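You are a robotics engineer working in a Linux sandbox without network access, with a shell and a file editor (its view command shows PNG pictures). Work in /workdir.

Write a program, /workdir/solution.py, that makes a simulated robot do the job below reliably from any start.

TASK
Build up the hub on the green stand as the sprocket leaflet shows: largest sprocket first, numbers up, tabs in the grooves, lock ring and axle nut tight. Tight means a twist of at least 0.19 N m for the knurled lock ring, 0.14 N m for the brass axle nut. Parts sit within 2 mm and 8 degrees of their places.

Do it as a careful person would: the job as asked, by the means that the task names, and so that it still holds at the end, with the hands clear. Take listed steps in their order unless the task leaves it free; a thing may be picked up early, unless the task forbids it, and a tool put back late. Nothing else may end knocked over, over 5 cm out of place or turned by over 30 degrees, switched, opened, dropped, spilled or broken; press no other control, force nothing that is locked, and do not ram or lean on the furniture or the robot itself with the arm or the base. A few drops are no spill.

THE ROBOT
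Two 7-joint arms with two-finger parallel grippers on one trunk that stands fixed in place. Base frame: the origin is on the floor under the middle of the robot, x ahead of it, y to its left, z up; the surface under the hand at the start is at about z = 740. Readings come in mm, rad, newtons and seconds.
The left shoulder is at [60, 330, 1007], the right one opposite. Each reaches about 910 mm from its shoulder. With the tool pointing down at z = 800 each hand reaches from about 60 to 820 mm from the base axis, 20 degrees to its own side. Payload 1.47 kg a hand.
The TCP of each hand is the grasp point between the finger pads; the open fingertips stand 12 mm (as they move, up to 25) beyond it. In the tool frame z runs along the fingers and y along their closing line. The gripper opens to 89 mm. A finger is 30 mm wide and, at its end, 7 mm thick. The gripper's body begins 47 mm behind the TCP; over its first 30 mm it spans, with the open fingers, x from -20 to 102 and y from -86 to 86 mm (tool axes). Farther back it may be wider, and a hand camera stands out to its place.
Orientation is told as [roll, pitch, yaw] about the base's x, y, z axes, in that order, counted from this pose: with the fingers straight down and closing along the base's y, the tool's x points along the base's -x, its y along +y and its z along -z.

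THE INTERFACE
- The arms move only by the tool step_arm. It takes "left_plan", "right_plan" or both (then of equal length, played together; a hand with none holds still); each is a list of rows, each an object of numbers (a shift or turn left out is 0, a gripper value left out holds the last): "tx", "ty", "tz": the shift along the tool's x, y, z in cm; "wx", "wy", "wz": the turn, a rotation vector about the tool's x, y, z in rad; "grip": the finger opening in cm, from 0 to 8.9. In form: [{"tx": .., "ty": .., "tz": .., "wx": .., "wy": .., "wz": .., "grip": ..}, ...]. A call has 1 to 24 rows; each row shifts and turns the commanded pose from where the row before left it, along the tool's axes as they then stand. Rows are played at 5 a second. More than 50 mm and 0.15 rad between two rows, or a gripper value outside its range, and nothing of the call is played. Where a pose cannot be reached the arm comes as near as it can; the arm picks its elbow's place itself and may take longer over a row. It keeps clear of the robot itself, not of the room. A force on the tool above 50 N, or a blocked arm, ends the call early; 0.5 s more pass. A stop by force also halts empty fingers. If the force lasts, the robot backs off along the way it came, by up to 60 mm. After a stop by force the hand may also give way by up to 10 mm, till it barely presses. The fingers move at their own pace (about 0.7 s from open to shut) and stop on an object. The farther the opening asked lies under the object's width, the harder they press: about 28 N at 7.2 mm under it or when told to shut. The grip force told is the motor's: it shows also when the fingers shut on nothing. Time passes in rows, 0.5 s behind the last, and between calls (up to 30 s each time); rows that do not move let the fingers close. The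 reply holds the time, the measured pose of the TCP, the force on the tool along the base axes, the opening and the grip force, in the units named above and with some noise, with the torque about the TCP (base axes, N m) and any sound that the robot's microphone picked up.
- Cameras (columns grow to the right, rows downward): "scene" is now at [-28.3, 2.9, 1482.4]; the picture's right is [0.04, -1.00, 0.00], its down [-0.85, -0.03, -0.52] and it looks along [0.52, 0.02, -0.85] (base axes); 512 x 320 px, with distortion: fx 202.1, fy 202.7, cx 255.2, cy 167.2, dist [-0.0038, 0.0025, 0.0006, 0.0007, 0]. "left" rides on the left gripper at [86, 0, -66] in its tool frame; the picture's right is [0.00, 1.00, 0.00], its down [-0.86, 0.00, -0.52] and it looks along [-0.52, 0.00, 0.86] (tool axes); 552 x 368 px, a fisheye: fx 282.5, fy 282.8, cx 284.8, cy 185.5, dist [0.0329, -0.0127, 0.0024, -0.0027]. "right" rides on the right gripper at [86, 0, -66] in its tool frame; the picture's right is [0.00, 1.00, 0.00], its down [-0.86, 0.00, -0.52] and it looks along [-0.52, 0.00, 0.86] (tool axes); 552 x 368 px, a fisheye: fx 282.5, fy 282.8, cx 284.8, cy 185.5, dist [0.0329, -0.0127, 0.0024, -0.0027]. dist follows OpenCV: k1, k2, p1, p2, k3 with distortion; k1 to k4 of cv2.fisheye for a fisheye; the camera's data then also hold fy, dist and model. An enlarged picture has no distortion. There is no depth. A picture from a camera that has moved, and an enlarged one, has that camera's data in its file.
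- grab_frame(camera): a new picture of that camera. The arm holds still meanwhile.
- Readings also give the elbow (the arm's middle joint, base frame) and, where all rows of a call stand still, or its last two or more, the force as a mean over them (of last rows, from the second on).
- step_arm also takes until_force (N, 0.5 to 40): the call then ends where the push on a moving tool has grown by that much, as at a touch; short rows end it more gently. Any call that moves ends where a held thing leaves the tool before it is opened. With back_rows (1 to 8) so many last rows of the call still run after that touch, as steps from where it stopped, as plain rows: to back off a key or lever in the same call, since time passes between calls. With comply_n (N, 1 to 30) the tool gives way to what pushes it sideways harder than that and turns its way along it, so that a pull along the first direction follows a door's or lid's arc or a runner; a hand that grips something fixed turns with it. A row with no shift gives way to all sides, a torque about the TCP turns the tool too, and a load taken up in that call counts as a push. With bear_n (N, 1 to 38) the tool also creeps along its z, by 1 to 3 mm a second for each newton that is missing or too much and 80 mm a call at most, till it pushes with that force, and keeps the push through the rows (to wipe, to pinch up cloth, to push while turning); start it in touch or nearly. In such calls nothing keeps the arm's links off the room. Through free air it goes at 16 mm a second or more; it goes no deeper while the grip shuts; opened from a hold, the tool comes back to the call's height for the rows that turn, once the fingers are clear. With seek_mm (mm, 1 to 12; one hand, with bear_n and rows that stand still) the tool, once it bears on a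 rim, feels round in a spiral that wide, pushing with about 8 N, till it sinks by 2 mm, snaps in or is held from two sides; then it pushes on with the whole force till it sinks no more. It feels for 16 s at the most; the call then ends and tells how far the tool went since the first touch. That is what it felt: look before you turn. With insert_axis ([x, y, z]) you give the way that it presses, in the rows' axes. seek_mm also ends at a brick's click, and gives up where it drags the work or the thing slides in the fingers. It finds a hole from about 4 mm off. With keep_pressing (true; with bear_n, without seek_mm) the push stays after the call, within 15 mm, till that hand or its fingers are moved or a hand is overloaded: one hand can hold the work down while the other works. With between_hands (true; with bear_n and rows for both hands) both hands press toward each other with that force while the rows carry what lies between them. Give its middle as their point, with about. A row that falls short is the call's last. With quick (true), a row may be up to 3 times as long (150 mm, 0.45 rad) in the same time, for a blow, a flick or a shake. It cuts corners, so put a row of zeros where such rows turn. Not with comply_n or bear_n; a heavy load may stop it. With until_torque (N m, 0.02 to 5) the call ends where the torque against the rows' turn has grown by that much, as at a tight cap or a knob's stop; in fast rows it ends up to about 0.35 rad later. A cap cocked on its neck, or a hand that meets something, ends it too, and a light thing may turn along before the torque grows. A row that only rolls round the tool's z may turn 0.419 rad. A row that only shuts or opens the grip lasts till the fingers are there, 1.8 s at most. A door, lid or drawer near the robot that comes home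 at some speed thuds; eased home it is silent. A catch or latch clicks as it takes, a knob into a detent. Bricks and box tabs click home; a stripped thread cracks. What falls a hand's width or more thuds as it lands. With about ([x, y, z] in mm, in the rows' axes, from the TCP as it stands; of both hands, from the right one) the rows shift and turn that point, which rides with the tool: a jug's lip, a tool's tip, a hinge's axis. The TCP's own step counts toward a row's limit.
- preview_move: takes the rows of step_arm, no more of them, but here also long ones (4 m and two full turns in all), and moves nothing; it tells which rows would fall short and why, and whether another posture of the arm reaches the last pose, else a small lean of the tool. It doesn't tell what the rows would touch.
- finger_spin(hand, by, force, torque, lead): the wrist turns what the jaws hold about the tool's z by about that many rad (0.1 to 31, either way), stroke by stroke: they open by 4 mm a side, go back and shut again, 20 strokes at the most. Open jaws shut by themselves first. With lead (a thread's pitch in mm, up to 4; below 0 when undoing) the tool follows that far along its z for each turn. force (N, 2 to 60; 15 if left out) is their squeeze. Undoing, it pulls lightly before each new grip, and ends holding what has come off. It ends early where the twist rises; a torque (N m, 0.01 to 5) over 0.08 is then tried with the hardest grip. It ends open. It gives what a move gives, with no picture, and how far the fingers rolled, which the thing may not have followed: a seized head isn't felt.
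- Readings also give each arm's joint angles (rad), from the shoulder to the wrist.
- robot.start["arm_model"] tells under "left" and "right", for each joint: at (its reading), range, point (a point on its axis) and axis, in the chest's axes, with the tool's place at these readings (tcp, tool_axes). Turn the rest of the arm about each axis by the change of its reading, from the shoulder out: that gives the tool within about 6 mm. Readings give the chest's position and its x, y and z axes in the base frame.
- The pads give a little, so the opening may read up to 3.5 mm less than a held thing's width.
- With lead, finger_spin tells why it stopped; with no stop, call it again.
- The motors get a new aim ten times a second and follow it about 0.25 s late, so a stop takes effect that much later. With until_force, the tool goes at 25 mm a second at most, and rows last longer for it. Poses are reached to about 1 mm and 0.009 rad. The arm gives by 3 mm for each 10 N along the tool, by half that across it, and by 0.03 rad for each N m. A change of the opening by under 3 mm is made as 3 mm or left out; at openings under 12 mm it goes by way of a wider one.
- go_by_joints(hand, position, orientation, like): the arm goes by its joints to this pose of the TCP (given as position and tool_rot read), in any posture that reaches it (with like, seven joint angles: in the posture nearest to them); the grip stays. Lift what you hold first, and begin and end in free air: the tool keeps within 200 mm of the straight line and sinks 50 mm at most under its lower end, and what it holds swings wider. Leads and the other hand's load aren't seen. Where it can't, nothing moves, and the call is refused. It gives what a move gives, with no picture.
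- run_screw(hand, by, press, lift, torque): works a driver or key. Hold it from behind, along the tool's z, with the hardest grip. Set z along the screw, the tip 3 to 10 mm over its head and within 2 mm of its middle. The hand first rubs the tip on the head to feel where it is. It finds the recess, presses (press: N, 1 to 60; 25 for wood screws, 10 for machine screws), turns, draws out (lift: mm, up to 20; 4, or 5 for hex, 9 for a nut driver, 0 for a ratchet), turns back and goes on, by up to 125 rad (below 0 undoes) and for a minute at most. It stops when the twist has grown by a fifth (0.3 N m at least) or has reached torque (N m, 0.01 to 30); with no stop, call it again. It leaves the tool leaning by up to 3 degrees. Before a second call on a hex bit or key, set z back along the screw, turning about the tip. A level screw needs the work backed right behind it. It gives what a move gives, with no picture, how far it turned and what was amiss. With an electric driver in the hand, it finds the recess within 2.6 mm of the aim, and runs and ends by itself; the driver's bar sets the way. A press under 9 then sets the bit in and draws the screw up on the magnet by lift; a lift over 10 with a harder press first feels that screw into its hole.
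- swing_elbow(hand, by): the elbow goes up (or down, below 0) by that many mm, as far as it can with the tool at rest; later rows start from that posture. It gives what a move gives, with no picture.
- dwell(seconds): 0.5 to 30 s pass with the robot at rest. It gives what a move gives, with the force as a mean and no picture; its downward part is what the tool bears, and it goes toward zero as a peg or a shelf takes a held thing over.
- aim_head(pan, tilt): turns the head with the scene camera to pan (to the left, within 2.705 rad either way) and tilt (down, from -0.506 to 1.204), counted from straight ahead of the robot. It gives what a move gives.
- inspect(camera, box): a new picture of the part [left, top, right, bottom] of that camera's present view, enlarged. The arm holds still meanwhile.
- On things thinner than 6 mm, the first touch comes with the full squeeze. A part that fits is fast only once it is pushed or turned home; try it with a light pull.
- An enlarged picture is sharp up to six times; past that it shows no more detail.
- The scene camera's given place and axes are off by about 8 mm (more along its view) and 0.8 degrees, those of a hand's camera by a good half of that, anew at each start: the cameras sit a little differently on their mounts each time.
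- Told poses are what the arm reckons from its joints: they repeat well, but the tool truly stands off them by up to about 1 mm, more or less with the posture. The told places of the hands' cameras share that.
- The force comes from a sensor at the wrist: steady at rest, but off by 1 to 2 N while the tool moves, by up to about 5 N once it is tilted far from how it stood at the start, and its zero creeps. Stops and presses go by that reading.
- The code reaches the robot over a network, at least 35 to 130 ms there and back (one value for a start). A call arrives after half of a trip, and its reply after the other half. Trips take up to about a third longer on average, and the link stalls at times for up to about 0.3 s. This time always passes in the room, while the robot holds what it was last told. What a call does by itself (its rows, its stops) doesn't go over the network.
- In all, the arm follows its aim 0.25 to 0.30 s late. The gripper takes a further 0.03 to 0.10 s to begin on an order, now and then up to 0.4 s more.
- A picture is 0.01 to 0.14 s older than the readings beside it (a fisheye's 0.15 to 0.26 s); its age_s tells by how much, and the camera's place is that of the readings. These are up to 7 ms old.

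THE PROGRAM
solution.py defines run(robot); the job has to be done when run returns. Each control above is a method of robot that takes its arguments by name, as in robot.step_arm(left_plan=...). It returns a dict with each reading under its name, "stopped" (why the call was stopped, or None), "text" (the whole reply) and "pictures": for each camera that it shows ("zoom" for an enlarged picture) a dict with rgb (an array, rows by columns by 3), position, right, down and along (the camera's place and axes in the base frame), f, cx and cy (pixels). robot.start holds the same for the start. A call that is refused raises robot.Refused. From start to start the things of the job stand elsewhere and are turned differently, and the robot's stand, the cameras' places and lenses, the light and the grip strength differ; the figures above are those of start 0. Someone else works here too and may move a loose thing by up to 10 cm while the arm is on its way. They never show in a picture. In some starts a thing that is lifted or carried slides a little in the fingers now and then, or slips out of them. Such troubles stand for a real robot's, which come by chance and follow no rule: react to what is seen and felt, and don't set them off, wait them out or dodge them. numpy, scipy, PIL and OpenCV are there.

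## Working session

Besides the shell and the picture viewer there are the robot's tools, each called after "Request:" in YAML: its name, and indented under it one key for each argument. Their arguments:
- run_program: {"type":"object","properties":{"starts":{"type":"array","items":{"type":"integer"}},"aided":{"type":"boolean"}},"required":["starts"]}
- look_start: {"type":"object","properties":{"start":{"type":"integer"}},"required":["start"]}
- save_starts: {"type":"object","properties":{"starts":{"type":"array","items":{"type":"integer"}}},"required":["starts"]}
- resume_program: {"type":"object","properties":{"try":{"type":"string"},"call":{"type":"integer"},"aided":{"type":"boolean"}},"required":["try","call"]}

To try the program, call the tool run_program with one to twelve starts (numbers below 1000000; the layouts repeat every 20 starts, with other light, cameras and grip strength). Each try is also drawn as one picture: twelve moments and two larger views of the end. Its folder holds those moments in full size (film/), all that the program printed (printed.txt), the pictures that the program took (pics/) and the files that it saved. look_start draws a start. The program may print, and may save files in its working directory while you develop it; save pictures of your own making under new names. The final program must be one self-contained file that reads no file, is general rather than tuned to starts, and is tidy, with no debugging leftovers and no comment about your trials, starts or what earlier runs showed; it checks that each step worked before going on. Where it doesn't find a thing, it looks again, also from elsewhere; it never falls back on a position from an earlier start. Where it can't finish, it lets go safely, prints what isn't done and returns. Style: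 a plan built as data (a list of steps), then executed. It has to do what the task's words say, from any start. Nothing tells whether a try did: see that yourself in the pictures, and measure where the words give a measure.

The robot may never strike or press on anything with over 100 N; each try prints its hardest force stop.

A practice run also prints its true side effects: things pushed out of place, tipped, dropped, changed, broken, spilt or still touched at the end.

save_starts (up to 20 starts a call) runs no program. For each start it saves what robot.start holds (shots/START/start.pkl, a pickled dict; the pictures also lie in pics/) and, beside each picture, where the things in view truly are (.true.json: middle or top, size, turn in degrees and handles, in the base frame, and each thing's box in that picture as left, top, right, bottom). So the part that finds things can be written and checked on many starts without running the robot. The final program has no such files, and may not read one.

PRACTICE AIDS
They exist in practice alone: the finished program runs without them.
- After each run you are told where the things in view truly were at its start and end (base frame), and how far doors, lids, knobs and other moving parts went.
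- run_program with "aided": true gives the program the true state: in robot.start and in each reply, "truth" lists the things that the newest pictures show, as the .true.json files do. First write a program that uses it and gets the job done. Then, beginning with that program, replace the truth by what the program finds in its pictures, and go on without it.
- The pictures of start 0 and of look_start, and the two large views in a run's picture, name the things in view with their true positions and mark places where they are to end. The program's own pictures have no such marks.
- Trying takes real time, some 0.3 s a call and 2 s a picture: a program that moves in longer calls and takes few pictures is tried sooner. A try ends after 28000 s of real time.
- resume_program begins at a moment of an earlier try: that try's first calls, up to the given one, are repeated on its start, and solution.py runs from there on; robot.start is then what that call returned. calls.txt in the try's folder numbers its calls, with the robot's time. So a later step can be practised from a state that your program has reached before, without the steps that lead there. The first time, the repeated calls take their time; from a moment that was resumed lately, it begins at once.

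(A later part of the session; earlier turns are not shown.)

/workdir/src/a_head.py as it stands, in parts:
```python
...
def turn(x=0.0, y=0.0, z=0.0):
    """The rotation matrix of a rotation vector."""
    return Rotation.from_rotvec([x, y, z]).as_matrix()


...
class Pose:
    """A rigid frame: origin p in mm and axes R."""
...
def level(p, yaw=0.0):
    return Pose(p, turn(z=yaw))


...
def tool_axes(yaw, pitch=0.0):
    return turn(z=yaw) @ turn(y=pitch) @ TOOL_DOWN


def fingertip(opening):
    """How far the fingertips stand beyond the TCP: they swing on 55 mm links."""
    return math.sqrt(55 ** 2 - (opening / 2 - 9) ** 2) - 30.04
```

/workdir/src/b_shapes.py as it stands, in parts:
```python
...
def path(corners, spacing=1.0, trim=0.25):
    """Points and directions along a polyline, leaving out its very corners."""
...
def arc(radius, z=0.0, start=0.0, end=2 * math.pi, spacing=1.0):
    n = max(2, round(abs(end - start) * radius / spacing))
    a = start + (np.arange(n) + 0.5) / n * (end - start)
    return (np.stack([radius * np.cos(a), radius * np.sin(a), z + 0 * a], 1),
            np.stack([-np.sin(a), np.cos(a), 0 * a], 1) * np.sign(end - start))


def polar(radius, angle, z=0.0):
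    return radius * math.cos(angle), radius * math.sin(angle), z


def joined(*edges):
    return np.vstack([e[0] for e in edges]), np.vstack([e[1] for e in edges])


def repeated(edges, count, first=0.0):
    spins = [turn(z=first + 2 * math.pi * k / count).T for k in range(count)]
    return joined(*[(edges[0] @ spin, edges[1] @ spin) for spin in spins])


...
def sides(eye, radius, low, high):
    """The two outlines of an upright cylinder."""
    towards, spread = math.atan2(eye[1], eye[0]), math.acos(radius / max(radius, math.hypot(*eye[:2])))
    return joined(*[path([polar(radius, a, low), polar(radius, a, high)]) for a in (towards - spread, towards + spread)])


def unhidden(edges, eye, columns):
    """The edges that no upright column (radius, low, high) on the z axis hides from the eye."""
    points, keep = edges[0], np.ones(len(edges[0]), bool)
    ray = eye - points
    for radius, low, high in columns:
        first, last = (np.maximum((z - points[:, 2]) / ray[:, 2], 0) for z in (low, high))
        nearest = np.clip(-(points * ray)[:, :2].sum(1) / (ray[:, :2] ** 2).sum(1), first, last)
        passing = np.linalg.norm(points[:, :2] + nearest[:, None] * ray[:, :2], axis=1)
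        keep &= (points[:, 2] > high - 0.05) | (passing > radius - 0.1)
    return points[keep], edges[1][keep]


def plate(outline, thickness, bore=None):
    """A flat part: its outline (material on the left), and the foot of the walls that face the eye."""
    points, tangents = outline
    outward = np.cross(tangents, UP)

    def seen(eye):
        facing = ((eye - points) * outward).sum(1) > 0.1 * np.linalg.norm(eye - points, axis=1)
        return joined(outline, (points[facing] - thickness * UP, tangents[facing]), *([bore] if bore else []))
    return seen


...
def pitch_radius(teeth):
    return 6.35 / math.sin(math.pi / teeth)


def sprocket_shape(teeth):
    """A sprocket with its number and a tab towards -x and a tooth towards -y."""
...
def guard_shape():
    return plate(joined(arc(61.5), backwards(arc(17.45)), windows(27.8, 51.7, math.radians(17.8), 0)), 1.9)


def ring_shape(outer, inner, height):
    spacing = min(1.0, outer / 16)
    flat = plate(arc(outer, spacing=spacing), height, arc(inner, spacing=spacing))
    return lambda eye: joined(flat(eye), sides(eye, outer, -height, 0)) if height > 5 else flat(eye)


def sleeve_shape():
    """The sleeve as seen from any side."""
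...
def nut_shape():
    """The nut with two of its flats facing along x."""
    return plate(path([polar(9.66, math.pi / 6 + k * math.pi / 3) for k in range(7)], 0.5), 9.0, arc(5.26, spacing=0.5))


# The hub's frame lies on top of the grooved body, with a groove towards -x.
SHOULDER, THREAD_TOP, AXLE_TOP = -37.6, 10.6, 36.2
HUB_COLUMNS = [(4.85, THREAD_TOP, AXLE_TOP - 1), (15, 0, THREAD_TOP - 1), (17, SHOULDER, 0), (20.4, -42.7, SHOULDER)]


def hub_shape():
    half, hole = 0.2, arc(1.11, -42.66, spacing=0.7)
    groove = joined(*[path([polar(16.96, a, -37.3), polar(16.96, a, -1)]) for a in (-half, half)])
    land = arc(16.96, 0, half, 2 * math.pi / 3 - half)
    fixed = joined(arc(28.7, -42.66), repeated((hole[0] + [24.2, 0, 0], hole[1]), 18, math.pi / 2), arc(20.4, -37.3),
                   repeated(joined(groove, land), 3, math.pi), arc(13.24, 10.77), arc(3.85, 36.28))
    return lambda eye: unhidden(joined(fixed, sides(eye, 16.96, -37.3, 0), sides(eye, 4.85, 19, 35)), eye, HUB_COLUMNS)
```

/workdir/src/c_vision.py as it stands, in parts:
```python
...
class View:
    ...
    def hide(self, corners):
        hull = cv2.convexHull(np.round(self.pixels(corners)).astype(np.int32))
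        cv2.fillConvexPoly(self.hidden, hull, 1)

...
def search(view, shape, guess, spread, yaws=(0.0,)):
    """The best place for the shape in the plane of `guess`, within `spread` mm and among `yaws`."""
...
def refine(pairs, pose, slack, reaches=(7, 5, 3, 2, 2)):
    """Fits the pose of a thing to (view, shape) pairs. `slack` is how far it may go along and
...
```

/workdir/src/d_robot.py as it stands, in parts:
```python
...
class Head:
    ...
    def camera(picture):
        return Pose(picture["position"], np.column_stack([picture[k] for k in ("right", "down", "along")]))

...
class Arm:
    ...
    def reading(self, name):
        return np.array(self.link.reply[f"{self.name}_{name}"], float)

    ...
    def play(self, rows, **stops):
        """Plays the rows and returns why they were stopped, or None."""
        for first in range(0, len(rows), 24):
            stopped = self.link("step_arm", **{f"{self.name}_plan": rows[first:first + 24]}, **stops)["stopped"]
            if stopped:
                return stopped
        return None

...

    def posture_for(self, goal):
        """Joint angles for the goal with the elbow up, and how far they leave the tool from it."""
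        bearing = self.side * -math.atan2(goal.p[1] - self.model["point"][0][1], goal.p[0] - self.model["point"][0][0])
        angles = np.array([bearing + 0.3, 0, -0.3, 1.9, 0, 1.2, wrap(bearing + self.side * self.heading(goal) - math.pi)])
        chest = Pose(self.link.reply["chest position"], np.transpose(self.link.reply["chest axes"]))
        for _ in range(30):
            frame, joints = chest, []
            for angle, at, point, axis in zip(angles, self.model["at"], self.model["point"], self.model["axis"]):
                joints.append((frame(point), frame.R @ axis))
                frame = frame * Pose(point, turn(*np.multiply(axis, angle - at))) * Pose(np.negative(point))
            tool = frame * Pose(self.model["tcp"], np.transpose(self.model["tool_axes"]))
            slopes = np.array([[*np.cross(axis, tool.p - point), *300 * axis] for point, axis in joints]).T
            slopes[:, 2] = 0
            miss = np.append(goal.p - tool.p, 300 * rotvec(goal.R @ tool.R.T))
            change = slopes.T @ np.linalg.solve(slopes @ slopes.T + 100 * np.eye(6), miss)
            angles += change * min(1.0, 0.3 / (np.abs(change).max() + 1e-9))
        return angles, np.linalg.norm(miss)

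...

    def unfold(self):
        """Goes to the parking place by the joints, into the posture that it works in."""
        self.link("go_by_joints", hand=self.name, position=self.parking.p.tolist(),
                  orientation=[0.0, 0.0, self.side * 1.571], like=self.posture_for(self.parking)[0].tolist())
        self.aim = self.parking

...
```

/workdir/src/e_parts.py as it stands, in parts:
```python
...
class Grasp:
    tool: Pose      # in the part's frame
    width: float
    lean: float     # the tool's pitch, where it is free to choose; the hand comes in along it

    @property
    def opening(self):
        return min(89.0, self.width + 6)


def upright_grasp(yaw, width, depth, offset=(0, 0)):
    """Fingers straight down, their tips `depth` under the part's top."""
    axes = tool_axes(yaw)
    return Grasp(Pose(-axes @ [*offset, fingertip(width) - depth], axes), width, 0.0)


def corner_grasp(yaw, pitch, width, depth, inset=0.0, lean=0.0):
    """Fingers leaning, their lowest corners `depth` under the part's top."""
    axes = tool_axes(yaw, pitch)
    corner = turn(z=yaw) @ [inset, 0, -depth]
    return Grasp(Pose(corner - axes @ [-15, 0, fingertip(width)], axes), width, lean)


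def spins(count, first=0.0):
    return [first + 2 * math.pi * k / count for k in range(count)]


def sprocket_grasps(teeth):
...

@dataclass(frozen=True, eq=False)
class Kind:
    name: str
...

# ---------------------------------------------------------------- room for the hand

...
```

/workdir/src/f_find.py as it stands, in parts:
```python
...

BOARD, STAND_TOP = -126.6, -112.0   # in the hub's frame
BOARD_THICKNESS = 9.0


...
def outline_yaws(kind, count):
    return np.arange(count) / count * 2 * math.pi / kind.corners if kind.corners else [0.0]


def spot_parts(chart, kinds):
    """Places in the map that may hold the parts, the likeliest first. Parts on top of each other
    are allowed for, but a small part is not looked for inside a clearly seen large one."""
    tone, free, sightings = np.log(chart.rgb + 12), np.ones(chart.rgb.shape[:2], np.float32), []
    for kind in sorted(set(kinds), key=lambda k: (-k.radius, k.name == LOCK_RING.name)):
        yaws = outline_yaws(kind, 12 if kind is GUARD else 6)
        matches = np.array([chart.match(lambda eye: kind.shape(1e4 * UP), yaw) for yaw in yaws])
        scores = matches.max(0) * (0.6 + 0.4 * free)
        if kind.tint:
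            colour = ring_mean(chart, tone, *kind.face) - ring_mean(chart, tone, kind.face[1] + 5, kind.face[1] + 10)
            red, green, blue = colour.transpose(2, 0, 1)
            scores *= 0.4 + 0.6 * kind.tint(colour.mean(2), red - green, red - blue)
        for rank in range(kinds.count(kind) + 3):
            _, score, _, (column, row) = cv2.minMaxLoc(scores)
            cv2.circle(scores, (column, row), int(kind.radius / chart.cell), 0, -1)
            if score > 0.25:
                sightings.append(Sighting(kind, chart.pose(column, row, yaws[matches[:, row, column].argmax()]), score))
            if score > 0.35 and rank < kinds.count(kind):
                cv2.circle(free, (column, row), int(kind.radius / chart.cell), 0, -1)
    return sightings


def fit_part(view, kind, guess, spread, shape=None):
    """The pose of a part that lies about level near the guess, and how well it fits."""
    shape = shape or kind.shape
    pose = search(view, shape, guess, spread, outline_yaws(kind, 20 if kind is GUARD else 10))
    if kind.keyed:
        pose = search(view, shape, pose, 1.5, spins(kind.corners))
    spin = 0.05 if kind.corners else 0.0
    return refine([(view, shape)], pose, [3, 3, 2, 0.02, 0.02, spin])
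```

View /tmp/a.png

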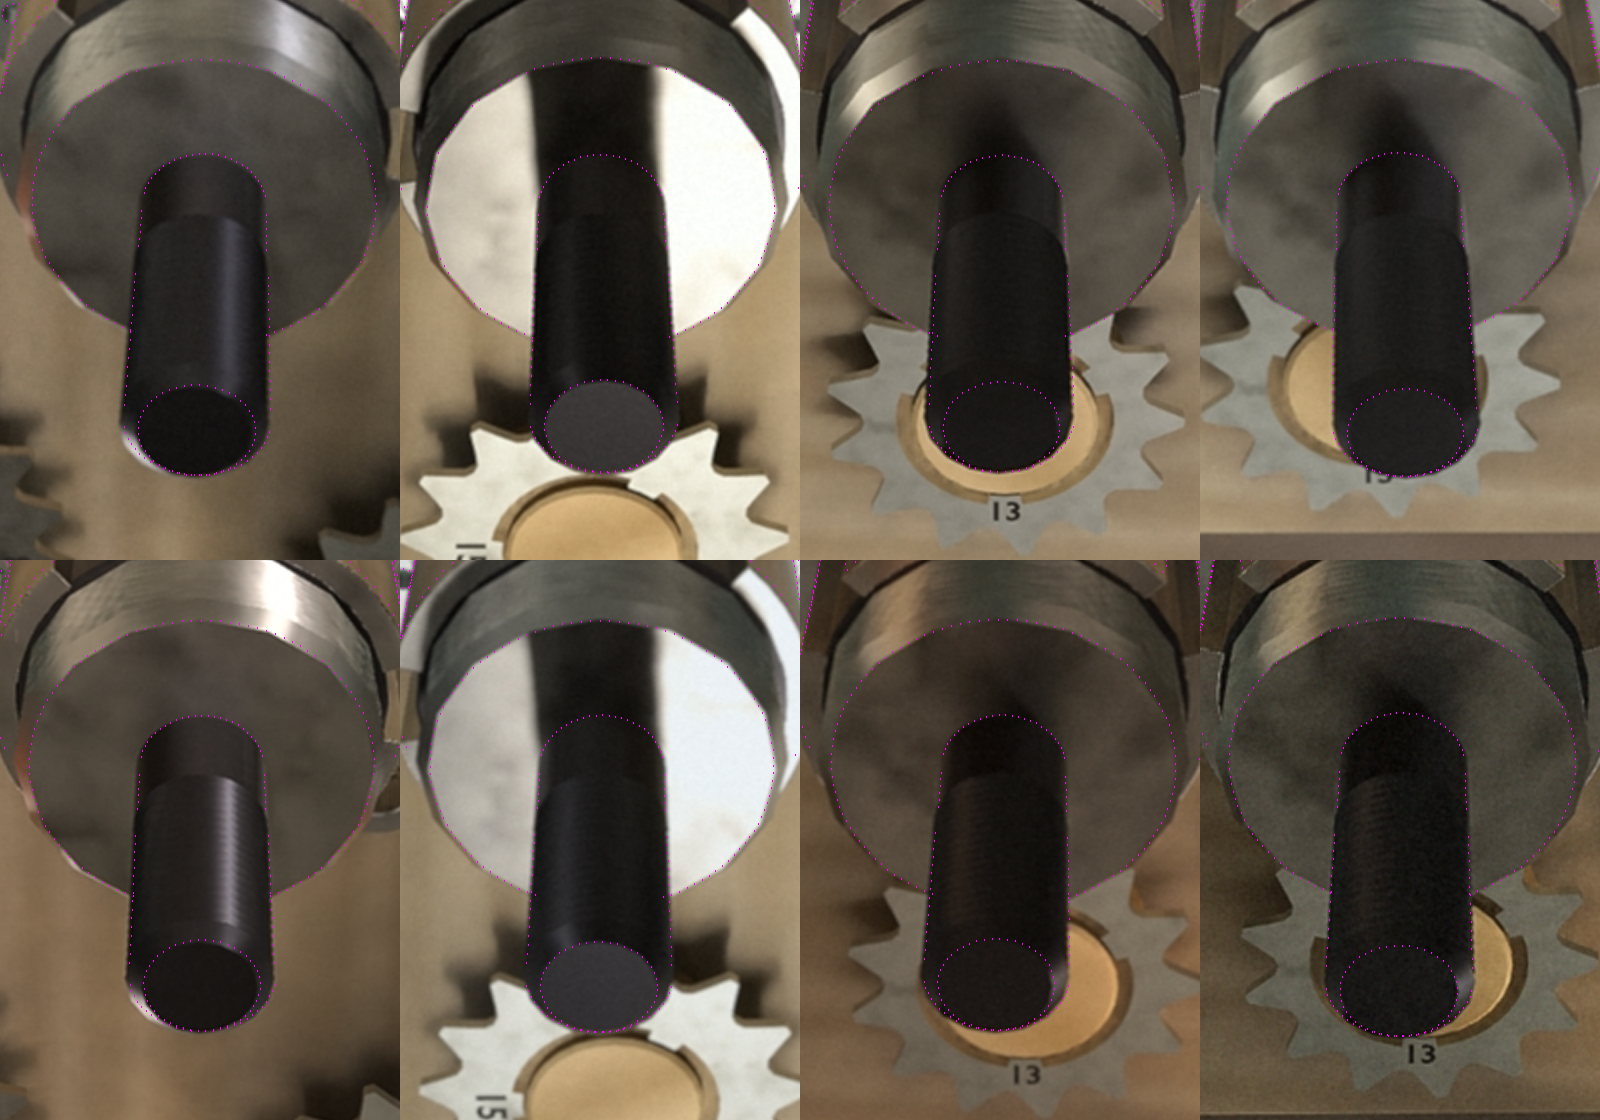

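```bash
cd /workdir && mkdir -p bak && cp -r src bak/src1 && python3 - <<'E'
import re
p='src/b_shapes.py'; s=open(p).read()
a=s.index('def unhidden('); b=s.index('def plate(')
s=s[:a]+'''def unhidden(shape, columns, pose=Pose()):
    """The shape of a thing at this pose, less what upright tubes (inner, outer, low, high) on the z axis hide."""
    def seen(eye):
        points, tangents = shape(eye)
        start, ray, keep = pose(points), pose(eye) - pose(points), np.ones(len(points), bool)
        for inner, outer, low, high in columns:
            first, last = (np.maximum((z - start[:, 2]) / ray[:, 2], 0) for z in (low, high))
            nearest = np.clip(-(start * ray)[:, :2].sum(1) / (ray[:, :2] ** 2).sum(1), first, last)
            radii = [np.linalg.norm(start[:, :2] + t[:, None] * ray[:, :2], axis=1) for t in (nearest, first, last)]
            keep &= (start[:, 2] > high - 0.05) | (radii[0] > outer - 0.15) | (np.max(radii, 0) < inner)
        return points[keep], tangents[keep]
    return seen


'''+s[b:]
a=s.index("# The hub's frame lies")
s=s[:a]+'''# The hub's frame lies on top of the grooved body, with a groove towards -x.
SHOULDER, THREAD_TOP, AXLE_TOP = -37.6, 10.6, 36.2
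HUB_COLUMNS = [(0, 4.85, THREAD_TOP, AXLE_TOP - 1), (0, 15, 0, THREAD_TOP - 1), (0, 17, SHOULDER, 0), (0, 20.4, -42.7, SHOULDER)]


def hub_top_shape(eye):
    """The axle and the top of the lock ring's thread."""
    towards = math.atan2(eye[1], eye[0])
    return joined(arc(13.2, 10.72, spacing=0.7), arc(3.84, 36.33, spacing=0.7), arc(4.88, 35.2, towards + 1.7, towards + 4.58, 0.7),
                  sides(eye, 4.83, 19, 35), sides(eye, 4.75, 11, 17))


def hub_shape():
    half, hole = 0.2, arc(1.11, -42.66, spacing=0.7)
    groove = joined(*[path([polar(16.96, a, -37.3), polar(16.96, a, -1)]) for a in (-half, half)])
    land = arc(16.96, 0, half, 2 * math.pi / 3 - half)
    body = joined(arc(28.7, -42.66), repeated((hole[0] + [24.2, 0, 0], hole[1]), 18, math.pi / 2), arc(20.4, -37.3),
                  repeated(joined(groove, land), 3, math.pi))
    return unhidden(lambda eye: joined(body, sides(eye, 16.96, -37.3, 0), hub_top_shape(eye)), HUB_COLUMNS)

'''
open(p,'w').write(s)

p='src/d_robot.py'; s=open(p).read()
s=s.replace('''    def posture_for(self, goal):''','''    def unwind(self):
        """Rolls the wrist back to the middle of its range."""
        roll = self.side * self.reading("joint angles")[6]
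        count = math.ceil(abs(roll) / 0.4 + 1e-9)
        self.play([{"wz": round(roll / count, 3)}] * count + [{}, {}])
        self.aim = self.pose

    def posture_for(self, goal):''')
s=s.replace('''    def unfold(self):''','''    def unfold(self):''')
open(p,'w').write(s)

p='src/e_parts.py'; s=open(p).read()
a=s.index('@dataclass(frozen=True, eq=False)\nclass Kind'); b=s.index('# ---------------------------------------------------------------- room for the hand')
s=s[:a]+'''def tumbled_grasps(pose):
    """Grasps from straight above for the sleeve where it leans or lies on its side."""
    middle, fall = pose([0, 0, -6.5]), math.atan2(pose.R[1, 2], pose.R[0, 2])
    tools = [Pose(middle - axes @ [offset, 0, fingertip(18) - 5], axes)
             for axes in (tool_axes(fall), tool_axes(fall + math.pi)) for offset in (0, -10, 10)]
    return [Grasp(pose.inv * tool, 18, 0.0) for tool in tools]


@dataclass(frozen=True, eq=False)
class Kind:
    name: str
    shape: Callable
    radius: float
    bore: float
    height: float
    perch: float                # its top over the board while it sits on its peg
    grasps: list
    corners: int = 0            # how often its outline repeats; 0 if it is round
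    keyed: bool = False         # it has tabs
    face: tuple = (0, 0)        # the radii between which its colour is judged
    tint: Callable = None       # of (redder, yellower) than its surroundings: 0 to 1


def ramp(value, none, full):
    return np.clip((value - none) / (full - none), 0, 1)


GUARD = Kind("spoke guard", guard_shape(), 61.5, 17.5, 2, 14, corners=6,
             grasps=[corner_grasp(yaw, math.pi / 4, 55.6, 7) for yaw in spins(6, math.pi / 6)])
SPROCKETS = [Kind(f"{teeth}-tooth sprocket", sprocket_shape(teeth), pitch_radius(teeth) + 2.25, 15.6, 2, 14,
                  sprocket_grasps(teeth), corners=teeth, keyed=True) for teeth in (28, 24, 21, 19, 17, 15, 13, 12)]
SPACER = Kind("spacer ring", ring_shape(21.0, 17.5, 2.3), 21, 17.5, 3, 13, [upright_grasp(yaw, 41.7, 4.2) for yaw in spins(24)],
              face=(18, 20.5), tint=lambda redder, yellower: ramp(redder, 0.1, 0.3))
LOCK_RING = Kind("lock ring", ring_shape(20.87, 14.72, 8.6), 21, 14.7, 9, 17, [upright_grasp(yaw, 41.7, 6) for yaw in spins(24)],
                 face=(15.5, 20), tint=lambda redder, yellower: ramp(yellower, 0, -0.15))
SLEEVE = Kind("sleeve", sleeve_shape(), 9, 5.2, 13, 18,
              [upright_grasp(yaw, 18, 8.5, (offset, 0)) for offset in (0, -10, 10) for yaw in spins(24)]
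              + [corner_grasp(yaw, pitch, 18, 10.5, 4, pitch) for pitch in (0.25, 0.45) for yaw in spins(24)],
              face=(5.8, 8.2), tint=lambda redder, yellower: ramp(yellower, 0.02, -0.12))
NUT = Kind("axle nut", nut_shape(), 9.7, 5, 9, 17, [upright_grasp(yaw, 16.8, 6) for yaw in spins(6, math.pi / 2)], corners=6,
           face=(5.8, 8.0), tint=lambda redder, yellower: ramp(yellower, 0.02, 0.15))


@dataclass(frozen=True)
class Step:
    kind: Kind
    mouth: float        # the height on the hub at which its bore has to find the shaft
    seat: float         # the height of its underside when it is home
    torque: float = 0   # N m, for the parts that are screwed on

    @property
    def top(self):
        return self.seat + self.kind.height


def build_plan():
    """The leaflet's steps."""
    stack = [GUARD, SPROCKETS[0]]
    for sprocket in SPROCKETS[1:]:
        stack += [SPACER, sprocket]
    plan, height = [], SHOULDER
    for kind in stack:
        plan.append(Step(kind, 0.0, height))
        height += kind.height
    return plan + [Step(LOCK_RING, THREAD_TOP, height, torque=0.28),
                   Step(SLEEVE, AXLE_TOP, THREAD_TOP),
                   Step(NUT, AXLE_TOP, THREAD_TOP + SLEEVE.height, torque=0.2)]


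'''+s[b:]
s=s.replace('''    lean: float     # the tool's pitch, where it is free to choose; the hand comes in along it
''','''    lean: float     # the tool's pitch, where it is free to choose; the hand comes in along it
''')
open(p,'w').write(s)

p='src/f_find.py'; s=open(p).read()
s=s.replace('''BOARD, STAND_TOP = -126.6, -112.0   # in the hub's frame
BOARD_THICKNESS = 9.0
''','''TABLE, BOARD, STAND_TOP = -135.4, -126.4, -112.0        # heights in the hub's frame
BOARD_LOW, BOARD_HIGH = np.array([-172, -381]), np.array([159, 381])
''')
s=s.replace("kind.tint(colour.mean(2), red - green, red - blue)","kind.tint(red - green, red - blue)")
a=s.index('def fit_part(')
s=s[:a]+'''def along_sight(view, pose, rise):
    """The pose, moved along the line of sight till it is so much higher."""
    ray = pose.p - view.camera.p
    return pose + ray * rise / ray[2]


def leeway(kind, shift, rise, tilt):
    return [shift, shift, rise, tilt, tilt, 0.05 * bool(kind.corners)]


def fit_part(view, kind, guess, spread, tilts=(0.0,)):
    """The pose of a part whose top is near the guess and which leans by about one of the tilts, and how well it fits."""
    fits, half = [], kind.height / 2
    for tilt in tilts:
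        lean = turn(y=tilt)
        for fall in spins(1 if tilt == 0 else 16 if tilt < 1 else 36):
            stance = Pose([0, 0, -half], turn(z=fall) @ lean @ turn(z=-fall)) * Pose([0, 0, half])
            for yaw in outline_yaws(kind, 20 if kind is GUARD else 10):
                fits.append(stance * level([0, 0, 0], yaw))
    pose = search(view, kind.shape, guess, spread, fits)
    if kind.keyed:
        pose = search(view, kind.shape, pose, 1.5, spins(kind.corners))
    return refine([(view, kind.shape)], pose, leeway(kind, 3, 2, 0.15 if any(tilts) else 0.02))
'''
open(p,'w').write(s)
E
grep -n "search(" src/*.py
```

```text
src/c_vision.py:94:def search(view, shape, guess, spread, yaws=(0.0,)):
src/c_vision.py:159:        seen = search(view, lambda eye: (facing.inv(points), tangents @ facing.R), facing * Pose([0, 0, depth]), 18)
src/f_find.py:36:            pose = search(view, shape, level(pose.p), spread, yaws)
src/f_find.py:94:    pose = search(view, kind.shape, guess, spread, fits)
src/f_find.py:96:        pose = search(view, kind.shape, pose, 1.5, spins(kind.corners))
src/g_job.py:63:        pose, support = refine(pairs, search(*pairs[0], pose, 4), [3, 3, 3, 0, 0, 0.05])
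src/g_job.py:189:        pose, support = refine([(view, kind.shape)], search(view, kind.shape, pose, 4), [3, 3, 1, 0.01, 0.01, 0.05 * bool(kind.corners)])
src/g_job.py:291:                start = search(view, shape, start, 0.8, spins(3) if kind.keyed else outline_yaws(kind, 20))
```

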